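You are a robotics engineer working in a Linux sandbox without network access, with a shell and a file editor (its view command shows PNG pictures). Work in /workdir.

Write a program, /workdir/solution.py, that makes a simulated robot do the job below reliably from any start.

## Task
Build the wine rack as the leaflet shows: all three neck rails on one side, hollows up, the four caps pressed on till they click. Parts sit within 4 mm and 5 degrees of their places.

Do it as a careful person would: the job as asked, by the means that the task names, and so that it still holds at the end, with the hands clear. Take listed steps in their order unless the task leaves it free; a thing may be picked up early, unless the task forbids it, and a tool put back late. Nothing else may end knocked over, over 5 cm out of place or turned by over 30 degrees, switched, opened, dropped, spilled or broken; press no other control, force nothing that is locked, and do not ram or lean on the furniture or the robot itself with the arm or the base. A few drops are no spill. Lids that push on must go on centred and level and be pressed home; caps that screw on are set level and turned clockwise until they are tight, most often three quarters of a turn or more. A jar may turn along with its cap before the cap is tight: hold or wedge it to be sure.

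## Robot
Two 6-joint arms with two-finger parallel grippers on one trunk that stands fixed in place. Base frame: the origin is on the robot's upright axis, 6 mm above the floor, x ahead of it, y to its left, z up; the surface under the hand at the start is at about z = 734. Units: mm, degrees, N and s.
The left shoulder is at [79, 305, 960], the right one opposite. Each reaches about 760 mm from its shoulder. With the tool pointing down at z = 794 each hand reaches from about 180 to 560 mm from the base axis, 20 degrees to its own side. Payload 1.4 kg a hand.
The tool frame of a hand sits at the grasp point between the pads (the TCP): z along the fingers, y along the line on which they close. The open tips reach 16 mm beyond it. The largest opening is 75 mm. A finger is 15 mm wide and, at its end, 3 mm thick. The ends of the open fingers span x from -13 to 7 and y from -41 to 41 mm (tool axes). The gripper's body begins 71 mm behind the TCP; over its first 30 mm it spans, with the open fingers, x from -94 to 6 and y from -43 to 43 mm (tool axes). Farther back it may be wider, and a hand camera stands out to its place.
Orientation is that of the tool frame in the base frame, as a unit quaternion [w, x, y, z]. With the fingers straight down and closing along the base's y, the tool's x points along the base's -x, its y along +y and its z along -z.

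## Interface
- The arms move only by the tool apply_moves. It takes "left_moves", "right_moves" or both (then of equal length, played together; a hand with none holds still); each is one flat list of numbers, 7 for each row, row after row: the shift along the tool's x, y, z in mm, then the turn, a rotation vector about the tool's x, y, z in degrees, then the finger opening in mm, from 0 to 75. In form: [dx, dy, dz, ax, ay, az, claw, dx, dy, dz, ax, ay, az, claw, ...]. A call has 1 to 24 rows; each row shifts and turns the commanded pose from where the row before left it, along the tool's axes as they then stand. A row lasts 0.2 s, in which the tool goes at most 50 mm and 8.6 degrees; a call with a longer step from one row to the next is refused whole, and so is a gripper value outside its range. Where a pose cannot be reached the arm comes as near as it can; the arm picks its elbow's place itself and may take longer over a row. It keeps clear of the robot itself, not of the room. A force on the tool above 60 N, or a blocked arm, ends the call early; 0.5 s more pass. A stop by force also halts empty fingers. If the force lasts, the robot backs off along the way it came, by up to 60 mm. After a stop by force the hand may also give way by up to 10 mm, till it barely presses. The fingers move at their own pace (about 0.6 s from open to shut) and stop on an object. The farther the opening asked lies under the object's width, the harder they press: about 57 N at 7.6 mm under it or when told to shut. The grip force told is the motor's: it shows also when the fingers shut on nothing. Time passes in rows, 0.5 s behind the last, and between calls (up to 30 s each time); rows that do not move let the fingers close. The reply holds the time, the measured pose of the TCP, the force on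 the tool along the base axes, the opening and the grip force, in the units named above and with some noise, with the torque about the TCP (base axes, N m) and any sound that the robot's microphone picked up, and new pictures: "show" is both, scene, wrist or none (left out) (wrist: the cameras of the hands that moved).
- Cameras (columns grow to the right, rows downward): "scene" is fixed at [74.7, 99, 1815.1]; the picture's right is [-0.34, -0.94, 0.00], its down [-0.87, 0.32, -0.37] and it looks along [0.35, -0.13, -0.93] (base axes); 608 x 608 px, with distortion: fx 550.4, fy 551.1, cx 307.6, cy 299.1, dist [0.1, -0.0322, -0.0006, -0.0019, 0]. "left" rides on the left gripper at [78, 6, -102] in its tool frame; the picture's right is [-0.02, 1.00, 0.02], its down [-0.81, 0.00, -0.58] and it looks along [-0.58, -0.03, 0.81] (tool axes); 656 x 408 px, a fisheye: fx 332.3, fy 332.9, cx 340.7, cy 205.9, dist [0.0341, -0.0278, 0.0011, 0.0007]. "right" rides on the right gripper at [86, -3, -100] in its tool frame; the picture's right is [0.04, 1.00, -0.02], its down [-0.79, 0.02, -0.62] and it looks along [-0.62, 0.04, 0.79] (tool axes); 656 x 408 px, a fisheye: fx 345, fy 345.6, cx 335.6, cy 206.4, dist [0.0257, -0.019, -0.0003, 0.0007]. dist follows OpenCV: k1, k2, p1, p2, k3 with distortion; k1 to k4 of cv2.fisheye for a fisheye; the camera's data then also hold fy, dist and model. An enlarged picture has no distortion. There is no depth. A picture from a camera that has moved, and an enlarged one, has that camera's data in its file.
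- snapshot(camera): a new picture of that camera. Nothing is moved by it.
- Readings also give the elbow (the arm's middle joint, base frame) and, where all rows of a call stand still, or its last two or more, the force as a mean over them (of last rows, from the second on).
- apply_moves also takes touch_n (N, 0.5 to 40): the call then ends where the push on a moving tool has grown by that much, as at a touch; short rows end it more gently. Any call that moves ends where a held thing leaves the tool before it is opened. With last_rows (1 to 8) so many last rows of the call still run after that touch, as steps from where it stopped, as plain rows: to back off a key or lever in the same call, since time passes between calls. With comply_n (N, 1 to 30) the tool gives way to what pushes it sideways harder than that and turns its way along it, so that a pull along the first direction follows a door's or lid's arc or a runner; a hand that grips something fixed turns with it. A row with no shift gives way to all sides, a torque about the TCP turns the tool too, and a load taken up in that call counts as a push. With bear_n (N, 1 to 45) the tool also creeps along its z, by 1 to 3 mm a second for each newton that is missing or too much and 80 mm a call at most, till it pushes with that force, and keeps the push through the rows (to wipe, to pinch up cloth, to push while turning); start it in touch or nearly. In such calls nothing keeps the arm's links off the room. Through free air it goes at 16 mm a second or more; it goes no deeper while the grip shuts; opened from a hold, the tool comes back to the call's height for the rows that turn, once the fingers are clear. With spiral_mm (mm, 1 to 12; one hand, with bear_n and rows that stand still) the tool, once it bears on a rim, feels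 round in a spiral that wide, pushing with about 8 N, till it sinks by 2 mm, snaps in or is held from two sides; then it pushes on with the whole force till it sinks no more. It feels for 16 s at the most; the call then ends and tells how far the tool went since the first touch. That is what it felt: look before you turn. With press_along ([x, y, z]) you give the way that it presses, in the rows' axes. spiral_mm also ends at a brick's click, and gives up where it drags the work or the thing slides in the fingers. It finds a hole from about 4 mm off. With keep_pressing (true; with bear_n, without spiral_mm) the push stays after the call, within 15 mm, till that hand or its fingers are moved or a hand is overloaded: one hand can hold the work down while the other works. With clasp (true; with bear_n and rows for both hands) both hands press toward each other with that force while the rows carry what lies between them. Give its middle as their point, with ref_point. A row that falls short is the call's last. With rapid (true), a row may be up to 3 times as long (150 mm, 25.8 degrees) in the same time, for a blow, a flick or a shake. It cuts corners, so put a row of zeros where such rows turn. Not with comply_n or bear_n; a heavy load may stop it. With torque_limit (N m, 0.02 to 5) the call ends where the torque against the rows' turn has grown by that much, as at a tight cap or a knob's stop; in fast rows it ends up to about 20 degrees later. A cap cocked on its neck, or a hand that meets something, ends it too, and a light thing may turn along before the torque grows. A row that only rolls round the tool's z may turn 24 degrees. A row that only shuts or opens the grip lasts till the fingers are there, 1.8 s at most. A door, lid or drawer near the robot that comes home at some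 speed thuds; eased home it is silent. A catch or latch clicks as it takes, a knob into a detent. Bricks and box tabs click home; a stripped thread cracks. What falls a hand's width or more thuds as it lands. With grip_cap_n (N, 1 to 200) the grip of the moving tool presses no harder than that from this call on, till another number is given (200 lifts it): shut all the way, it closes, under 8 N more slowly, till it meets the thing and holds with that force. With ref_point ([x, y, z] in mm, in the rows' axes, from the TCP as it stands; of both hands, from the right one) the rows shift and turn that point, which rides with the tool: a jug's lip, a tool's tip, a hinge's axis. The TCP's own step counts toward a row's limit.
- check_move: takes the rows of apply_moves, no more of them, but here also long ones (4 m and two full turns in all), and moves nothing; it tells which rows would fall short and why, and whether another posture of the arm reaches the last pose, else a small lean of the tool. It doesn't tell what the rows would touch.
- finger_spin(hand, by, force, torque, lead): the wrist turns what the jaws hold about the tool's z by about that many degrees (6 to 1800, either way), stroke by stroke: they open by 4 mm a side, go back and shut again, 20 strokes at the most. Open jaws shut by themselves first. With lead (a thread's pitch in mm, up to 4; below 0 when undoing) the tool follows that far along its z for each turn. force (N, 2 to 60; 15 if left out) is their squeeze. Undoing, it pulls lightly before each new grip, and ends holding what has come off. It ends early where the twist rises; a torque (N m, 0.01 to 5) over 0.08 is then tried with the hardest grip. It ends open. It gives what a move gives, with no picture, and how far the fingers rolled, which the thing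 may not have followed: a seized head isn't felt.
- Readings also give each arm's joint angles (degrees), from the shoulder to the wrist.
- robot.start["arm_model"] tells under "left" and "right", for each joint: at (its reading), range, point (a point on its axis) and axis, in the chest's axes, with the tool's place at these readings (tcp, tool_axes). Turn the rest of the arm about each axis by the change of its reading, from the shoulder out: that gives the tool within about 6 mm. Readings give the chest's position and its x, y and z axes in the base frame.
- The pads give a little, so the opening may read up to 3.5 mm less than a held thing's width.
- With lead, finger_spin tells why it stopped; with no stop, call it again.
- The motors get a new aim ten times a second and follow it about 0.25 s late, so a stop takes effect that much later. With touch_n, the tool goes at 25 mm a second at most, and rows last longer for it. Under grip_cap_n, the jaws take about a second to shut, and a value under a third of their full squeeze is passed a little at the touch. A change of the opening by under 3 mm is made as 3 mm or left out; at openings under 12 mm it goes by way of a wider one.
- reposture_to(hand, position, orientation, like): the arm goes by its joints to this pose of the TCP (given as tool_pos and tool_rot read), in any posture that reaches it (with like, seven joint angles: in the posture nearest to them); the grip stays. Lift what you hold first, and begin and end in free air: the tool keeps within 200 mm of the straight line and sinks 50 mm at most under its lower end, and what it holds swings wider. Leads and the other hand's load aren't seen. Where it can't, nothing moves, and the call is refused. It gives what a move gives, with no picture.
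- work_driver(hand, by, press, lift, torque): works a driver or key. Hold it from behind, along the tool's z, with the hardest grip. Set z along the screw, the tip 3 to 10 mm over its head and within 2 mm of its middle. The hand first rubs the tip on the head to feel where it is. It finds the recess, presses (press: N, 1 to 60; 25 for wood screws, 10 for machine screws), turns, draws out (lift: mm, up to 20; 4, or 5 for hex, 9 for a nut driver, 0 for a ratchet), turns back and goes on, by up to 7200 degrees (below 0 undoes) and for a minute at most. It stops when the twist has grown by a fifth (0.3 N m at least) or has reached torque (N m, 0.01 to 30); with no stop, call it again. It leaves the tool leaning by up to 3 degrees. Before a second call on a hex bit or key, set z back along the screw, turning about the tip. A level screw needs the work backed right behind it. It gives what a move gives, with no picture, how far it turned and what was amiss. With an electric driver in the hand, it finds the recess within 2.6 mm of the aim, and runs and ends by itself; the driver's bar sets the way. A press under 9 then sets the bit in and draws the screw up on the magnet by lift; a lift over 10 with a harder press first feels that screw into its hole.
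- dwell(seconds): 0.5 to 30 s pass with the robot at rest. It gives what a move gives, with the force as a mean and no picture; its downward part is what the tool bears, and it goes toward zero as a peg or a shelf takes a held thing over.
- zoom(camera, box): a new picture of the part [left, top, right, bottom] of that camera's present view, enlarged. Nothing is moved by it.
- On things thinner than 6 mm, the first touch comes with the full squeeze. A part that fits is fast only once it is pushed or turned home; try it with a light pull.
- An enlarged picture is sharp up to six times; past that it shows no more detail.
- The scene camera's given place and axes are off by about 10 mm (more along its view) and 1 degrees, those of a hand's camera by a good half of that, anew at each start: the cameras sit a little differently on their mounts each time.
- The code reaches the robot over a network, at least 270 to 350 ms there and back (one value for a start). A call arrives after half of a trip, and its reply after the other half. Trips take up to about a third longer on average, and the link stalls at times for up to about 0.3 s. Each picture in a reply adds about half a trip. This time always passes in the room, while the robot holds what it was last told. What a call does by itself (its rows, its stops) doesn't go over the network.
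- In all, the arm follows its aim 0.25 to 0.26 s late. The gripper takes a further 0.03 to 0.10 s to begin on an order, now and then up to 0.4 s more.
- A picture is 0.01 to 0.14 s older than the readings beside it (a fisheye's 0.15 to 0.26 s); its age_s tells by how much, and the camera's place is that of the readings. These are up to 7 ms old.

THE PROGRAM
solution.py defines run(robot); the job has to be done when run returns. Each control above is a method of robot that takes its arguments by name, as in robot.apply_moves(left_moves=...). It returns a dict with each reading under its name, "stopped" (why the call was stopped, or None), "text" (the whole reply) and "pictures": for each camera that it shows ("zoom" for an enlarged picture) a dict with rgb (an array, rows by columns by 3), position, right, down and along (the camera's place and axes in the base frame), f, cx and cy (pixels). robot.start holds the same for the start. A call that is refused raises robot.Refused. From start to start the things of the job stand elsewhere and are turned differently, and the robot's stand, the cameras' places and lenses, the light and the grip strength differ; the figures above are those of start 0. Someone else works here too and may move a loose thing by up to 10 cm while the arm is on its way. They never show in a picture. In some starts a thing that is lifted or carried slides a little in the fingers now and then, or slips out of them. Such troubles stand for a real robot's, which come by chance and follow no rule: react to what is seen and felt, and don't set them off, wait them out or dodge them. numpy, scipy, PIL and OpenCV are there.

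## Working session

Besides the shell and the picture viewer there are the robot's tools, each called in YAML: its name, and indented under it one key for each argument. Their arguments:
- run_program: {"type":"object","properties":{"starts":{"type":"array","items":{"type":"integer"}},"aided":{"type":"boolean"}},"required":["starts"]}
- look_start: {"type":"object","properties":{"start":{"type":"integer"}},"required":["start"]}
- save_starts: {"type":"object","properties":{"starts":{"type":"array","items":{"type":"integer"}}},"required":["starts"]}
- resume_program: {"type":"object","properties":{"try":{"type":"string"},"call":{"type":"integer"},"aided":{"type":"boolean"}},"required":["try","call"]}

Start 0 reads:
clock: 0.0
left_tool_pos: [308.5, 370.4, 959.2]
left_tool_rot: [-0.002, -0.001, 1.0, 0.004]
left_force: [0.1, 1.2, 0.5]
left_wrist_torque: [0.01, 0.01, -0.02]
left_finger_gap: 75.1
left_grip_force: 0.0
left_joint angles: [-13.3, 6.6, 0.0, 102.4, 71.1, 90.6, -13.1]
left_elbow: [109.0, 312.2, 1222.1]
right_tool_pos: [301.8, -292.6, 961.2]
right_tool_rot: [0.0, -0.001, 1.0, 0.003]
right_force: [-0.3, 0.7, 0.3]
right_wrist_torque: [-0.01, 0.0, 0.03]
right_finger_gap: 75.1
right_grip_force: 0.1
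right_joint angles: [1.3, 3.1, 0.0, 105.7, 71.1, 89.7, 1.3]
right_elbow: [93.9, -299.0, 1224.1]
chest position: [0.0, 0.0, 959.9]
chest axes: [[1.0, 0.0, 0.0], [0.0, 1.0, 0.0], [0.0, 0.0, 1.0]]
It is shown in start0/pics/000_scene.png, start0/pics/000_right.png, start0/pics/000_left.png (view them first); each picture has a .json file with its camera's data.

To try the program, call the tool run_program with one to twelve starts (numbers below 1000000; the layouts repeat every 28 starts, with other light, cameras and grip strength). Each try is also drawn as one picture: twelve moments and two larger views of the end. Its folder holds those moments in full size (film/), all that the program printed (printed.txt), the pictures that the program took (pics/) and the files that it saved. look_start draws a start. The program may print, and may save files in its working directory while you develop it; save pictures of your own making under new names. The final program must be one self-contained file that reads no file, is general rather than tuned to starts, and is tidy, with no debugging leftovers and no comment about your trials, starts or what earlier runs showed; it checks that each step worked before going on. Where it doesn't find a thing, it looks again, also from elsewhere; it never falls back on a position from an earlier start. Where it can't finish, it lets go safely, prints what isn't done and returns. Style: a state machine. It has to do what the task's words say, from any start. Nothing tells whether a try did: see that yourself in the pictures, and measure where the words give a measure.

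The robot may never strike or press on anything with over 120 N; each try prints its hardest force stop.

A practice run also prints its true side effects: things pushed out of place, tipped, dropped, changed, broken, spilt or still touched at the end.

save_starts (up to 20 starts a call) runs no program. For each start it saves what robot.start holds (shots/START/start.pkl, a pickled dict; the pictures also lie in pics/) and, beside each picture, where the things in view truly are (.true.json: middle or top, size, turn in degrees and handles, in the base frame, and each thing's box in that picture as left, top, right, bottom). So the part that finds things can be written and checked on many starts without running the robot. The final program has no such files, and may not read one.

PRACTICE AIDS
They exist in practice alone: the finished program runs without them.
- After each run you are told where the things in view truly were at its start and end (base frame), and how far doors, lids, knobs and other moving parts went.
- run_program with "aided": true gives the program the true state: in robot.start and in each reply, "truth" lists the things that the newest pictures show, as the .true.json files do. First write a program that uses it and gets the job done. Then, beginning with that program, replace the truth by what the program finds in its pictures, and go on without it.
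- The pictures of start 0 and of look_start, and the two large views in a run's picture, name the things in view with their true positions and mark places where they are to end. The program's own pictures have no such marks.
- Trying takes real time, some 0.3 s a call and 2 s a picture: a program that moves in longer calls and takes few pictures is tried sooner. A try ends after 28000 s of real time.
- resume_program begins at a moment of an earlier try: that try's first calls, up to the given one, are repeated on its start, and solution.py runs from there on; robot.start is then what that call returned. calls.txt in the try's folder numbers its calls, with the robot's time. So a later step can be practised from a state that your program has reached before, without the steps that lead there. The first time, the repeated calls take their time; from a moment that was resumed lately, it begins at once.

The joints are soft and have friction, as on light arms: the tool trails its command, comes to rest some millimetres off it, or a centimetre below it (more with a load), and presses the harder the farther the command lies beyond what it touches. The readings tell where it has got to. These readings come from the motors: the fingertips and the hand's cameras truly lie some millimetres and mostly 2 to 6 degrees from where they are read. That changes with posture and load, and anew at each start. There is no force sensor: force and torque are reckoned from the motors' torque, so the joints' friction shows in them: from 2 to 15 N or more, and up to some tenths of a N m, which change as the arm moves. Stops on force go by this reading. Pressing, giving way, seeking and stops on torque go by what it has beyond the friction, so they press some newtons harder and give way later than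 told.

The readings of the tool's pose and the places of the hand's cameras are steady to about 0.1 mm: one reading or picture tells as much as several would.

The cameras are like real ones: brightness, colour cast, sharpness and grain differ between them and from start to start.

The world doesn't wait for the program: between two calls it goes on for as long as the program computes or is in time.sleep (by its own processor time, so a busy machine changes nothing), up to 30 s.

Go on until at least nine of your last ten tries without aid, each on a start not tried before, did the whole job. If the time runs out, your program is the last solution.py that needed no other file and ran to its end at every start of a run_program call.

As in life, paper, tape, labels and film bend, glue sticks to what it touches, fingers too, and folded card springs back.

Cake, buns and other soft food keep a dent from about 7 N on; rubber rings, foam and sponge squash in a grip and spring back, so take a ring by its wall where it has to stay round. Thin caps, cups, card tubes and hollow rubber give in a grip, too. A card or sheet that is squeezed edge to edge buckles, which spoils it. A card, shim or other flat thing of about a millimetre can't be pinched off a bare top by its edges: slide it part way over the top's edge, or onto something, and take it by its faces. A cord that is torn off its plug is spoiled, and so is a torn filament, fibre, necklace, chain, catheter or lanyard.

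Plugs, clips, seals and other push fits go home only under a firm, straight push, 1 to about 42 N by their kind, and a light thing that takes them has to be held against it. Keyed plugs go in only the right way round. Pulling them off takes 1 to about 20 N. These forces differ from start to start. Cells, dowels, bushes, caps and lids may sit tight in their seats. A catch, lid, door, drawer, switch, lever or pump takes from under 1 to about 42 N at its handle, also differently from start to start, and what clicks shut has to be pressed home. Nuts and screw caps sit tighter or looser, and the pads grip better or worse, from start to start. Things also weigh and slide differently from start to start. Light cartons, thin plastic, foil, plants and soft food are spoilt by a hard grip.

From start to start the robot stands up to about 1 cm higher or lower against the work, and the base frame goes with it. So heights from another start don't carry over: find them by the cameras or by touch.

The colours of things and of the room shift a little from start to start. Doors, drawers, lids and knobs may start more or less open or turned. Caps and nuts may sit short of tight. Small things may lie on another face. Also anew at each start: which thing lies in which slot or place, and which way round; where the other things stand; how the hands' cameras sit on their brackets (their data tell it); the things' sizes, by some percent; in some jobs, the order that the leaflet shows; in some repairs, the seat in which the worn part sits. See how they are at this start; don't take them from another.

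```bash
cd /workdir; ls -laR . | head -50; cat start0/pics/*.json; nproc; free -g; python3 -c "import cv2, scipy, numpy; print(cv2.__version__, scipy.__version__, numpy.__version__)"; pip list 2>/dev/null
```

```text
.:
total 16
drwxr-xr-x  4 agent agent 4096 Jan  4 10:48 .
drwxr-xr-x 22 root  root  4096 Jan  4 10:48 ..
drwxr-xr-x  2 agent agent 4096 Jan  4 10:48 pics
drwxr-xr-x  3 agent agent 4096 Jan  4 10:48 start0

./pics:
total 8
drwxr-xr-x 2 agent agent 4096 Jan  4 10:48 .
drwxr-xr-x 4 agent agent 4096 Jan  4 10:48 ..

./start0:
total 12
drwxr-xr-x 3 agent agent 4096 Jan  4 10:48 .
drwxr-xr-x 4 agent agent 4096 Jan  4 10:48 ..
drwxr-xr-x 2 agent agent 4096 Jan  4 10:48 pics

./start0/pics:
total 1292
drwxr-xr-x 2 agent agent   4096 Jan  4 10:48 .
drwxr-xr-x 3 agent agent   4096 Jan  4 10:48 ..
-rw-r--r-- 1 agent agent    272 Jan  1  1970 000_left.json
-rw-r--r-- 1 agent agent 350273 Jan  1  1970 000_left.png
-rw-r--r-- 1 agent agent    272 Jan  1  1970 000_right.json
-rw-r--r-- 1 agent agent 368817 Jan  1  1970 000_right.png
-rw-r--r-- 1 agent agent    272 Jan  1  1970 000_scene.json
-rw-r--r-- 1 agent agent 574374 Jan  1  1970 000_scene.png
{"position": [231.7, 374.6, 1061.2], "right": [0.015, 0.9998, -0.0129], "down": [0.8175, -0.0048, 0.576], "along": [0.5759, -0.0191, -0.8174], "f": 332.3, "cx": 340.7, "cy": 205.9, "fy": 332.9, "dist": [0.0341, -0.0278, 0.0011, 0.0007], "model": "fisheye", "age_s": 0.223}{"position": [214.9, -299.0, 1062.4], "right": [-0.0416, 0.9987, 0.0295], "down": [0.7855, 0.0145, 0.6188], "along": [0.6175, 0.0489, -0.785], "f": 345.0, "cx": 335.6, "cy": 206.4, "fy": 345.6, "dist": [0.0257, -0.019, -0.0003, 0.0007], "model": "fisheye", "age_s": 0.182}{"position": [74.7, 99.0, 1815.1], "right": [-0.3446, -0.9388, 0.0], "down": [-0.8708, 0.3196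, -0.3734], "along": [0.3506, -0.1287, -0.9277], "f": 550.4, "cx": 307.6, "cy": 299.1, "fy": 551.1, "dist": [0.1, -0.0322, -0.0006, -0.0019, 0], "model": "radial", "age_s": 0.079}2
               total        used        free      shared  buff/cache   available
Mem:               3           0           3           0           0           3
Swap:              0           0           0
4.12.0 1.16.1 2.3.5
```

View /workdir/start0/pics/000_scene.png

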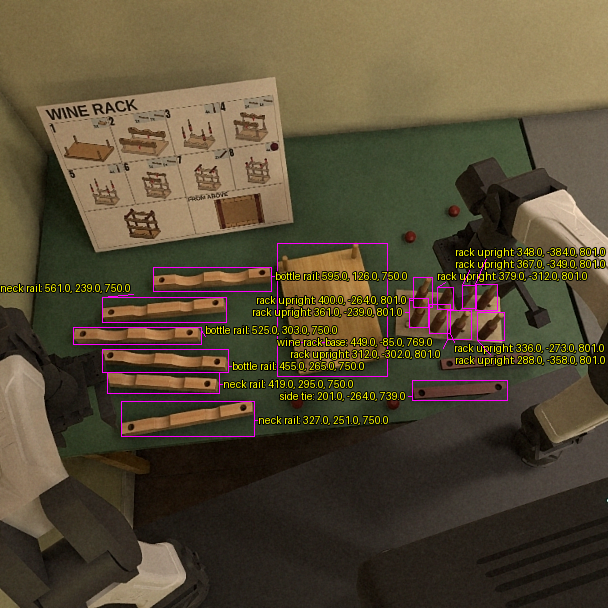

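View /workdir/start0/pics/000_right.png

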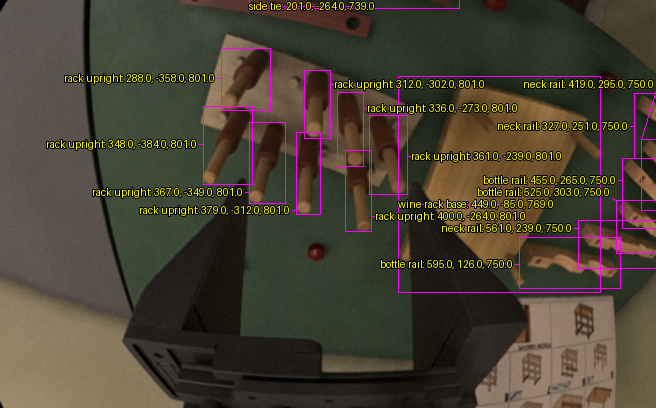

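View /workdir/start0/pics/000_left.png

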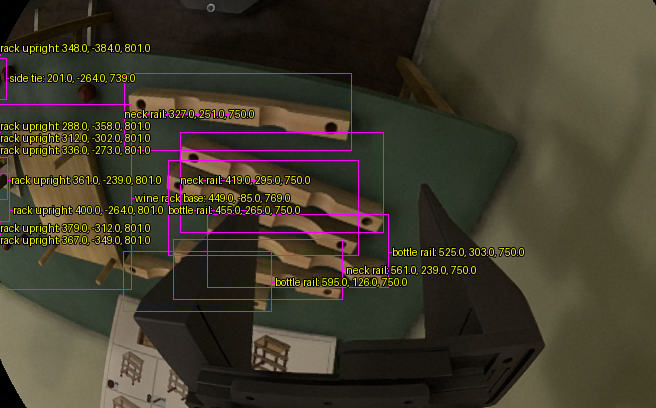

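save_starts:
  starts: [0,1,2,3,4,5,6,7,8,9,10,11,12,13,14,15,16,17,18,19]

```text
shots/0: start.pkl, pics/000_scene.true.json, pics/000_right.true.json, pics/000_left.true.json
shots/1: start.pkl, pics/000_scene.true.json, pics/000_right.true.json, pics/000_left.true.json
shots/2: start.pkl, pics/000_scene.true.json, pics/000_right.true.json, pics/000_left.true.json
shots/3: start.pkl, pics/000_scene.true.json, pics/000_right.true.json, pics/000_left.true.json
shots/4: start.pkl, pics/000_scene.true.json, pics/000_right.true.json, pics/000_left.true.json
shots/5: start.pkl, pics/000_scene.true.json, pics/000_right.true.json, pics/000_left.true.json
shots/6: start.pkl, pics/000_scene.true.json, pics/000_right.true.json, pics/000_left.true.json
shots/7: start.pkl, pics/000_scene.true.json, pics/000_right.true.json, pics/000_left.true.json
shots/8: start.pkl, pics/000_scene.true.json, pics/000_right.true.json, pics/000_left.true.json
shots/9: start.pkl, pics/000_scene.true.json, pics/000_right.true.json, pics/000_left.true.json
shots/10: start.pkl, pics/000_scene.true.json, pics/000_right.true.json, pics/000_left.true.json
shots/11: start.pkl, pics/000_scene.true.json, pics/000_right.true.json, pics/000_left.true.json
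shots/12: start.pkl, pics/000_scene.true.json, pics/000_right.true.json, pics/000_left.true.json
shots/13: start.pkl, pics/000_scene.true.json, pics/000_right.true.json, pics/000_left.true.json
shots/14: start.pkl, pics/000_scene.true.json, pics/000_right.true.json, pics/000_left.true.json
shots/15: start.pkl, pics/000_scene.true.json, pics/000_right.true.json, pics/000_left.true.json
shots/16: start.pkl, pics/000_scene.true.json, pics/000_right.true.json, pics/000_left.true.json
shots/17: start.pkl, pics/000_scene.true.json, pics/000_right.true.json, pics/000_left.true.json
shots/18: start.pkl, pics/000_scene.true.json, pics/000_right.true.json, pics/000_left.true.json
shots/19: start.pkl, pics/000_scene.true.json, pics/000_right.true.json, pics/000_left.true.json
```

save_starts:
  starts: [20,21,22,23,24,25,26,27]

```text
shots/20: start.pkl, pics/000_scene.true.json, pics/000_right.true.json, pics/000_left.true.json
shots/21: start.pkl, pics/000_scene.true.json, pics/000_right.true.json, pics/000_left.true.json
shots/22: start.pkl, pics/000_scene.true.json, pics/000_right.true.json, pics/000_left.true.json
shots/23: start.pkl, pics/000_scene.true.json, pics/000_right.true.json, pics/000_left.true.json
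shots/24: start.pkl, pics/000_scene.true.json, pics/000_right.true.json, pics/000_left.true.json
shots/25: start.pkl, pics/000_scene.true.json, pics/000_right.true.json, pics/000_left.true.json
shots/26: start.pkl, pics/000_scene.true.json, pics/000_right.true.json, pics/000_left.true.json
shots/27: start.pkl, pics/000_scene.true.json, pics/000_right.true.json, pics/000_left.true.json
```

```bash
cd /workdir; ls -R shots/0; cat shots/0/pics/000_scene.true.json; echo; python3 -c "
import pickle
s=pickle.load(open('shots/0/start.pkl','rb'))
for k,v in s.items():
    if k=='pictures':
        for c,p in v.items(): print(c,{a:(b if a!='rgb' else b.shape) for a,b in p.items()})
    else: print(k,':',v)
"
```

```text
shots/0:
pics
start.pkl

shots/0/pics:
000_left.json
000_left.png
000_left.true.json
000_right.json
000_right.png
000_right.true.json
000_scene.json
000_scene.png
000_scene.true.json
{"time_s": 0.0, "things": [{"name": "wine rack base", "centre": [449.0, -85.0, 769.0], "size": [254.0, 182.0, 71.0], "yaw": 171.0, "tilt": 0, "foot_top_z": [734.0, 805.0], "box": [277, 243, 387, 376]}, {"name": "neck rail", "centre": [327.0, 251.0, 750.0], "size": [244.0, 21.0, 32.0], "yaw": 79.0, "tilt": 0, "foot_top_z": [734.0, 766.0], "box": [121, 401, 254, 436]}, {"name": "bottle rail", "centre": [525.0, 303.0, 750.0], "size": [244.0, 21.0, 32.0], "yaw": -109.0, "tilt": 0, "foot_top_z": [734.0, 766.0], "box": [73, 327, 201, 344]}, {"name": "rack upright", "centre": [361.0, -239.0, 801.0], "size": [21.0, 21.0, 120.0], "yaw": -77.0, "tilt": 0, "foot_top_z": [741.0, 861.0], "box": [409, 298, 428, 327]}, {"name": "rack upright", "centre": [336.0, -273.0, 801.0], "size": [21.0, 21.0, 120.0], "yaw": -86.0, "tilt": 0, "foot_top_z": [741.0, 861.0], "box": [429, 304, 450, 333]}, {"name":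 "rack upright", "centre": [312.0, -302.0, 801.0], "size": [21.0, 21.0, 120.0], "yaw": 180.0, "tilt": 0, "foot_top_z": [741.0, 861.0], "box": [447, 310, 471, 339]}, {"name": "rack upright", "centre": [288.0, -358.0, 801.0], "size": [21.0, 21.0, 120.0], "yaw": 76.0, "tilt": 0, "foot_top_z": [741.0, 861.0], "box": [477, 312, 504, 340]}, {"name": "neck rail", "centre": [419.0, 295.0, 750.0], "size": [244.0, 21.0, 32.0], "yaw": -114.0, "tilt": 0, "foot_top_z": [734.0, 766.0], "box": [107, 372, 219, 393]}, {"name": "bottle rail", "centre": [455.0, 265.0, 750.0], "size": [244.0, 21.0, 32.0], "yaw": 66.0, "tilt": 0, "foot_top_z": [734.0, 766.0], "box": [102, 349, 228, 372]}, {"name": "rack upright", "centre": [400.0, -264.0, 801.0], "size": [21.0, 21.0, 120.0], "yaw": 81.0, "tilt": 0, "foot_top_z": [741.0, 861.0], "box": [413, 277, 432, 307]}, {"name": "rack upright", "centre": [379.0, -312.0, 801.0], "size": [21.0, 21.0, 120.0], "yaw": 131.0, "tilt": 0, "foot_top_z": [741.0, 861.0], "box": [437, 287, 453, 309]}, {"name": "rack upright", "centre": [367.0, -349.0, 801.0], "size": [21.0, 21.0, 120.0], "yaw": 162.0, "tilt": 0, "foot_top_z": [741.0, 861.0], "box": [462, 285, 476, 308]}, {"name": "rack upright", "centre": [348.0, -384.0, 801.0], "size": [21.0, 21.0, 120.0], "yaw": 164.0, "tilt": 0, "foot_top_z": [741.0, 861.0], "box": [475, 284, 497, 310]}, {"name": "neck rail", "centre": [561.0, 239.0, 750.0], "size": [244.0, 21.0, 32.0], "yaw": 76.0, "tilt": 0, "foot_top_z": [734.0, 766.0], "box": [102, 297, 226, 322]}, {"name": "bottle rail", "centre": [595.0, 126.0, 750.0], "size": [244.0, 21.0, 32.0], "yaw": -105.0, "tilt": 0, "foot_top_z": [734.0, 766.0], "box": [153, 267, 271, 291]}, {"name": "side tie", "centre": [201.0, -264.0, 739.0], "size": [182.0, 21.0, 11.0], "yaw": -105.0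, "tilt": 0, "foot_top_z": [734.0, 745.0], "box": [412, 380, 507, 400]}]}
stopped : None
text : clock: 0.0
left_tool_pos: [308.5, 370.4, 959.2]
left_tool_rot: [-0.002, -0.001, 1.0, 0.004]
left_force: [0.1, 1.2, 0.5]
left_wrist_torque: [0.01, 0.01, -0.02]
left_finger_gap: 75.1
left_grip_force: 0.0
left_joint angles: [-13.3, 6.6, 0.0, 102.4, 71.1, 90.6, -13.1]
left_elbow: [109.0, 312.2, 1222.1]
right_tool_pos: [301.8, -292.6, 961.2]
right_tool_rot: [0.0, -0.001, 1.0, 0.003]
right_force: [-0.3, 0.7, 0.3]
right_wrist_torque: [-0.01, 0.0, 0.03]
right_finger_gap: 75.1
right_grip_force: 0.1
right_joint angles: [1.3, 3.1, 0.0, 105.7, 71.1, 89.7, 1.3]
right_elbow: [93.9, -299.0, 1224.1]
chest position: [0.0, 0.0, 959.9]
chest axes: [[1.0, 0.0, 0.0], [0.0, 1.0, 0.0], [0.0, 0.0, 1.0]]
clock : 0.0
left_tool_pos : [308.5, 370.4, 959.2]
left_tool_rot : [-0.002, -0.001, 1.0, 0.004]
left_force : [0.1, 1.2, 0.5]
left_wrist_torque : [0.01, 0.01, -0.02]
left_finger_gap : 75.1
left_grip_force : 0.0
left_joint angles : [-13.3, 6.6, 0.0, 102.4, 71.1, 90.6, -13.1]
left_elbow : [109.0, 312.2, 1222.1]
right_tool_pos : [301.8, -292.6, 961.2]
right_tool_rot : [0.0, -0.001, 1.0, 0.003]
right_force : [-0.3, 0.7, 0.3]
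right_wrist_torque : [-0.01, 0.0, 0.03]
right_finger_gap : 75.1
right_grip_force : 0.1
right_joint angles : [1.3, 3.1, 0.0, 105.7, 71.1, 89.7, 1.3]
right_elbow : [93.9, -299.0, 1224.1]
chest position : [0.0, 0.0, 959.9]
chest axes : [[1.0, 0.0, 0.0], [0.0, 1.0, 0.0], [0.0, 0.0, 1.0]]
scene {'position': array([  74.7,   99. , 1815.1]), 'right': array([-0.3446, -0.9388,  0.    ]), 'down': array([-0.8708,  0.3196, -0.3734]), 'along': array([ 0.3506, -0.1287, -0.9277]), 'f': 550.4, 'cx': 307.6, 'cy': 299.1, 'fy': 551.1, 'dist': array([ 0.1   , -0.0322, -0.0006, -0.0019,  0.    ]), 'model': 'radial', 'age_s': 0.079, 'rgb': (608, 608, 3)}
right {'position': array([ 214.9, -299. , 1062.4]), 'right': array([-0.0416,  0.9987,  0.0295]), 'down': array([0.7855, 0.0145, 0.6188]), 'along': array([ 0.6175,  0.0489, -0.785 ]), 'f': 345.0, 'cx': 335.6, 'cy': 206.4, 'fy': 345.6, 'dist': array([ 0.0257, -0.019 , -0.0003,  0.0007]), 'model': 'fisheye', 'age_s': 0.182, 'rgb': (408, 656, 3)}
left {'position': array([ 231.7,  374.6, 1061.2]), 'right': array([ 0.015 ,  0.9998, -0.0129]), 'down': array([ 0.8175, -0.0048,  0.576 ]), 'along': array([ 0.5759, -0.0191, -0.8174]), 'f': 332.3, 'cx': 340.7, 'cy': 205.9, 'fy': 332.9, 'dist': array([ 0.0341, -0.0278,  0.0011,  0.0007]), 'model': 'fisheye', 'age_s': 0.223, 'rgb': (408, 656, 3)}
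arm_model : {'left': {'at': [-13.26, 6.58, 0.0, 102.43, 71.12, 90.58, -13.12], 'range': [[-148.0, 173.0], [-88.0, 118.0], [0.0, 0.0], [2.0, 175.0], [-88.0, 88.0], [2.0, 178.0], [-118.0, 118.0]], 'point': [[60.0, 300.0, -40.9], [79.5, 304.6, 0.0], [79.5, 304.6, 0.0], [108.9, 311.5, 262.3], [353.4, 369.1, 239.2], [391.7, 378.2, 165.1], [353.1, 369.5, 129.9]], 'axis': [[0.0, 0.0, -1.0], [-0.2294, 0.9733, 0.0], [0.0, 0.0, 0.0], [-0.2294, 0.9733, 0.0], [-0.2294, 0.9733, 0.0], [0.9733, 0.2294, -0.0024], [0.0047, -0.0093, 0.9999]], 'slides': [False, False, False, False, False, False, False], 'tcp': [308.4, 370.6, -0.9], 'tool_axes': [[-1.0, -0.0025, 0.0047], [-0.0024, 1.0, 0.0093], [-0.0047, 0.0093, -0.9999]]}, 'right': {'at': [1.33, 3.13, 0.0, 105.68, 71.15, 89.73, 1.25], 'range': [[-148.0, 173.0], [-88.0, 118.0], [0.0, 0.0], [2.0, 175.0], [-88.0, 88.0], [2.0, 178.0], [-118.0, 118.0]], 'point': [[60.0, -300.0, -40.9], [80.0, -299.5, 0.0], [80.0, -299.5, 0.0], [94.4, -299.2, 263.6], [345.6, -293.4, 241.4], [385.1, -292.5, 167.4], [345.7, -293.2, 132.1]], 'axis': [[0.0, 0.0, 1.0], [-0.0232, 0.9997, 0.0], [0.0, 0.0, 0.0], [-0.0232, 0.9997, 0.0], [-0.0232, 0.9997, 0.0], [-0.9997, -0.0232, -0.0007], [0.0006, 0.0048, -1.0]], 'slides': [False, False, False, False, False, False, False], 'tcp': [301.8, -292.6, 1.1], 'tool_axes': [[-1.0, -0.0013, -0.0006], [-0.0013, 1.0, 0.0048], [0.0006, 0.0048, -1.0]]}}
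```

```bash
cd /workdir; mkdir -p v; python3 -c "
import pickle,numpy as np
from PIL import Image
for g in range(5):
    W=Image.new('RGB',(608*3,608*2))
    for i in range(6):
        n=g*6+i
        if n>27: break
        s=pickle.load(open(f'shots/{n}/start.pkl','rb'))
        W.paste(Image.fromarray(s['pictures']['scene']['rgb']),((i%3)*608,(i//3)*608))
    W.save(f'v/m{g}.png')
"
```

```text
(no output)
```

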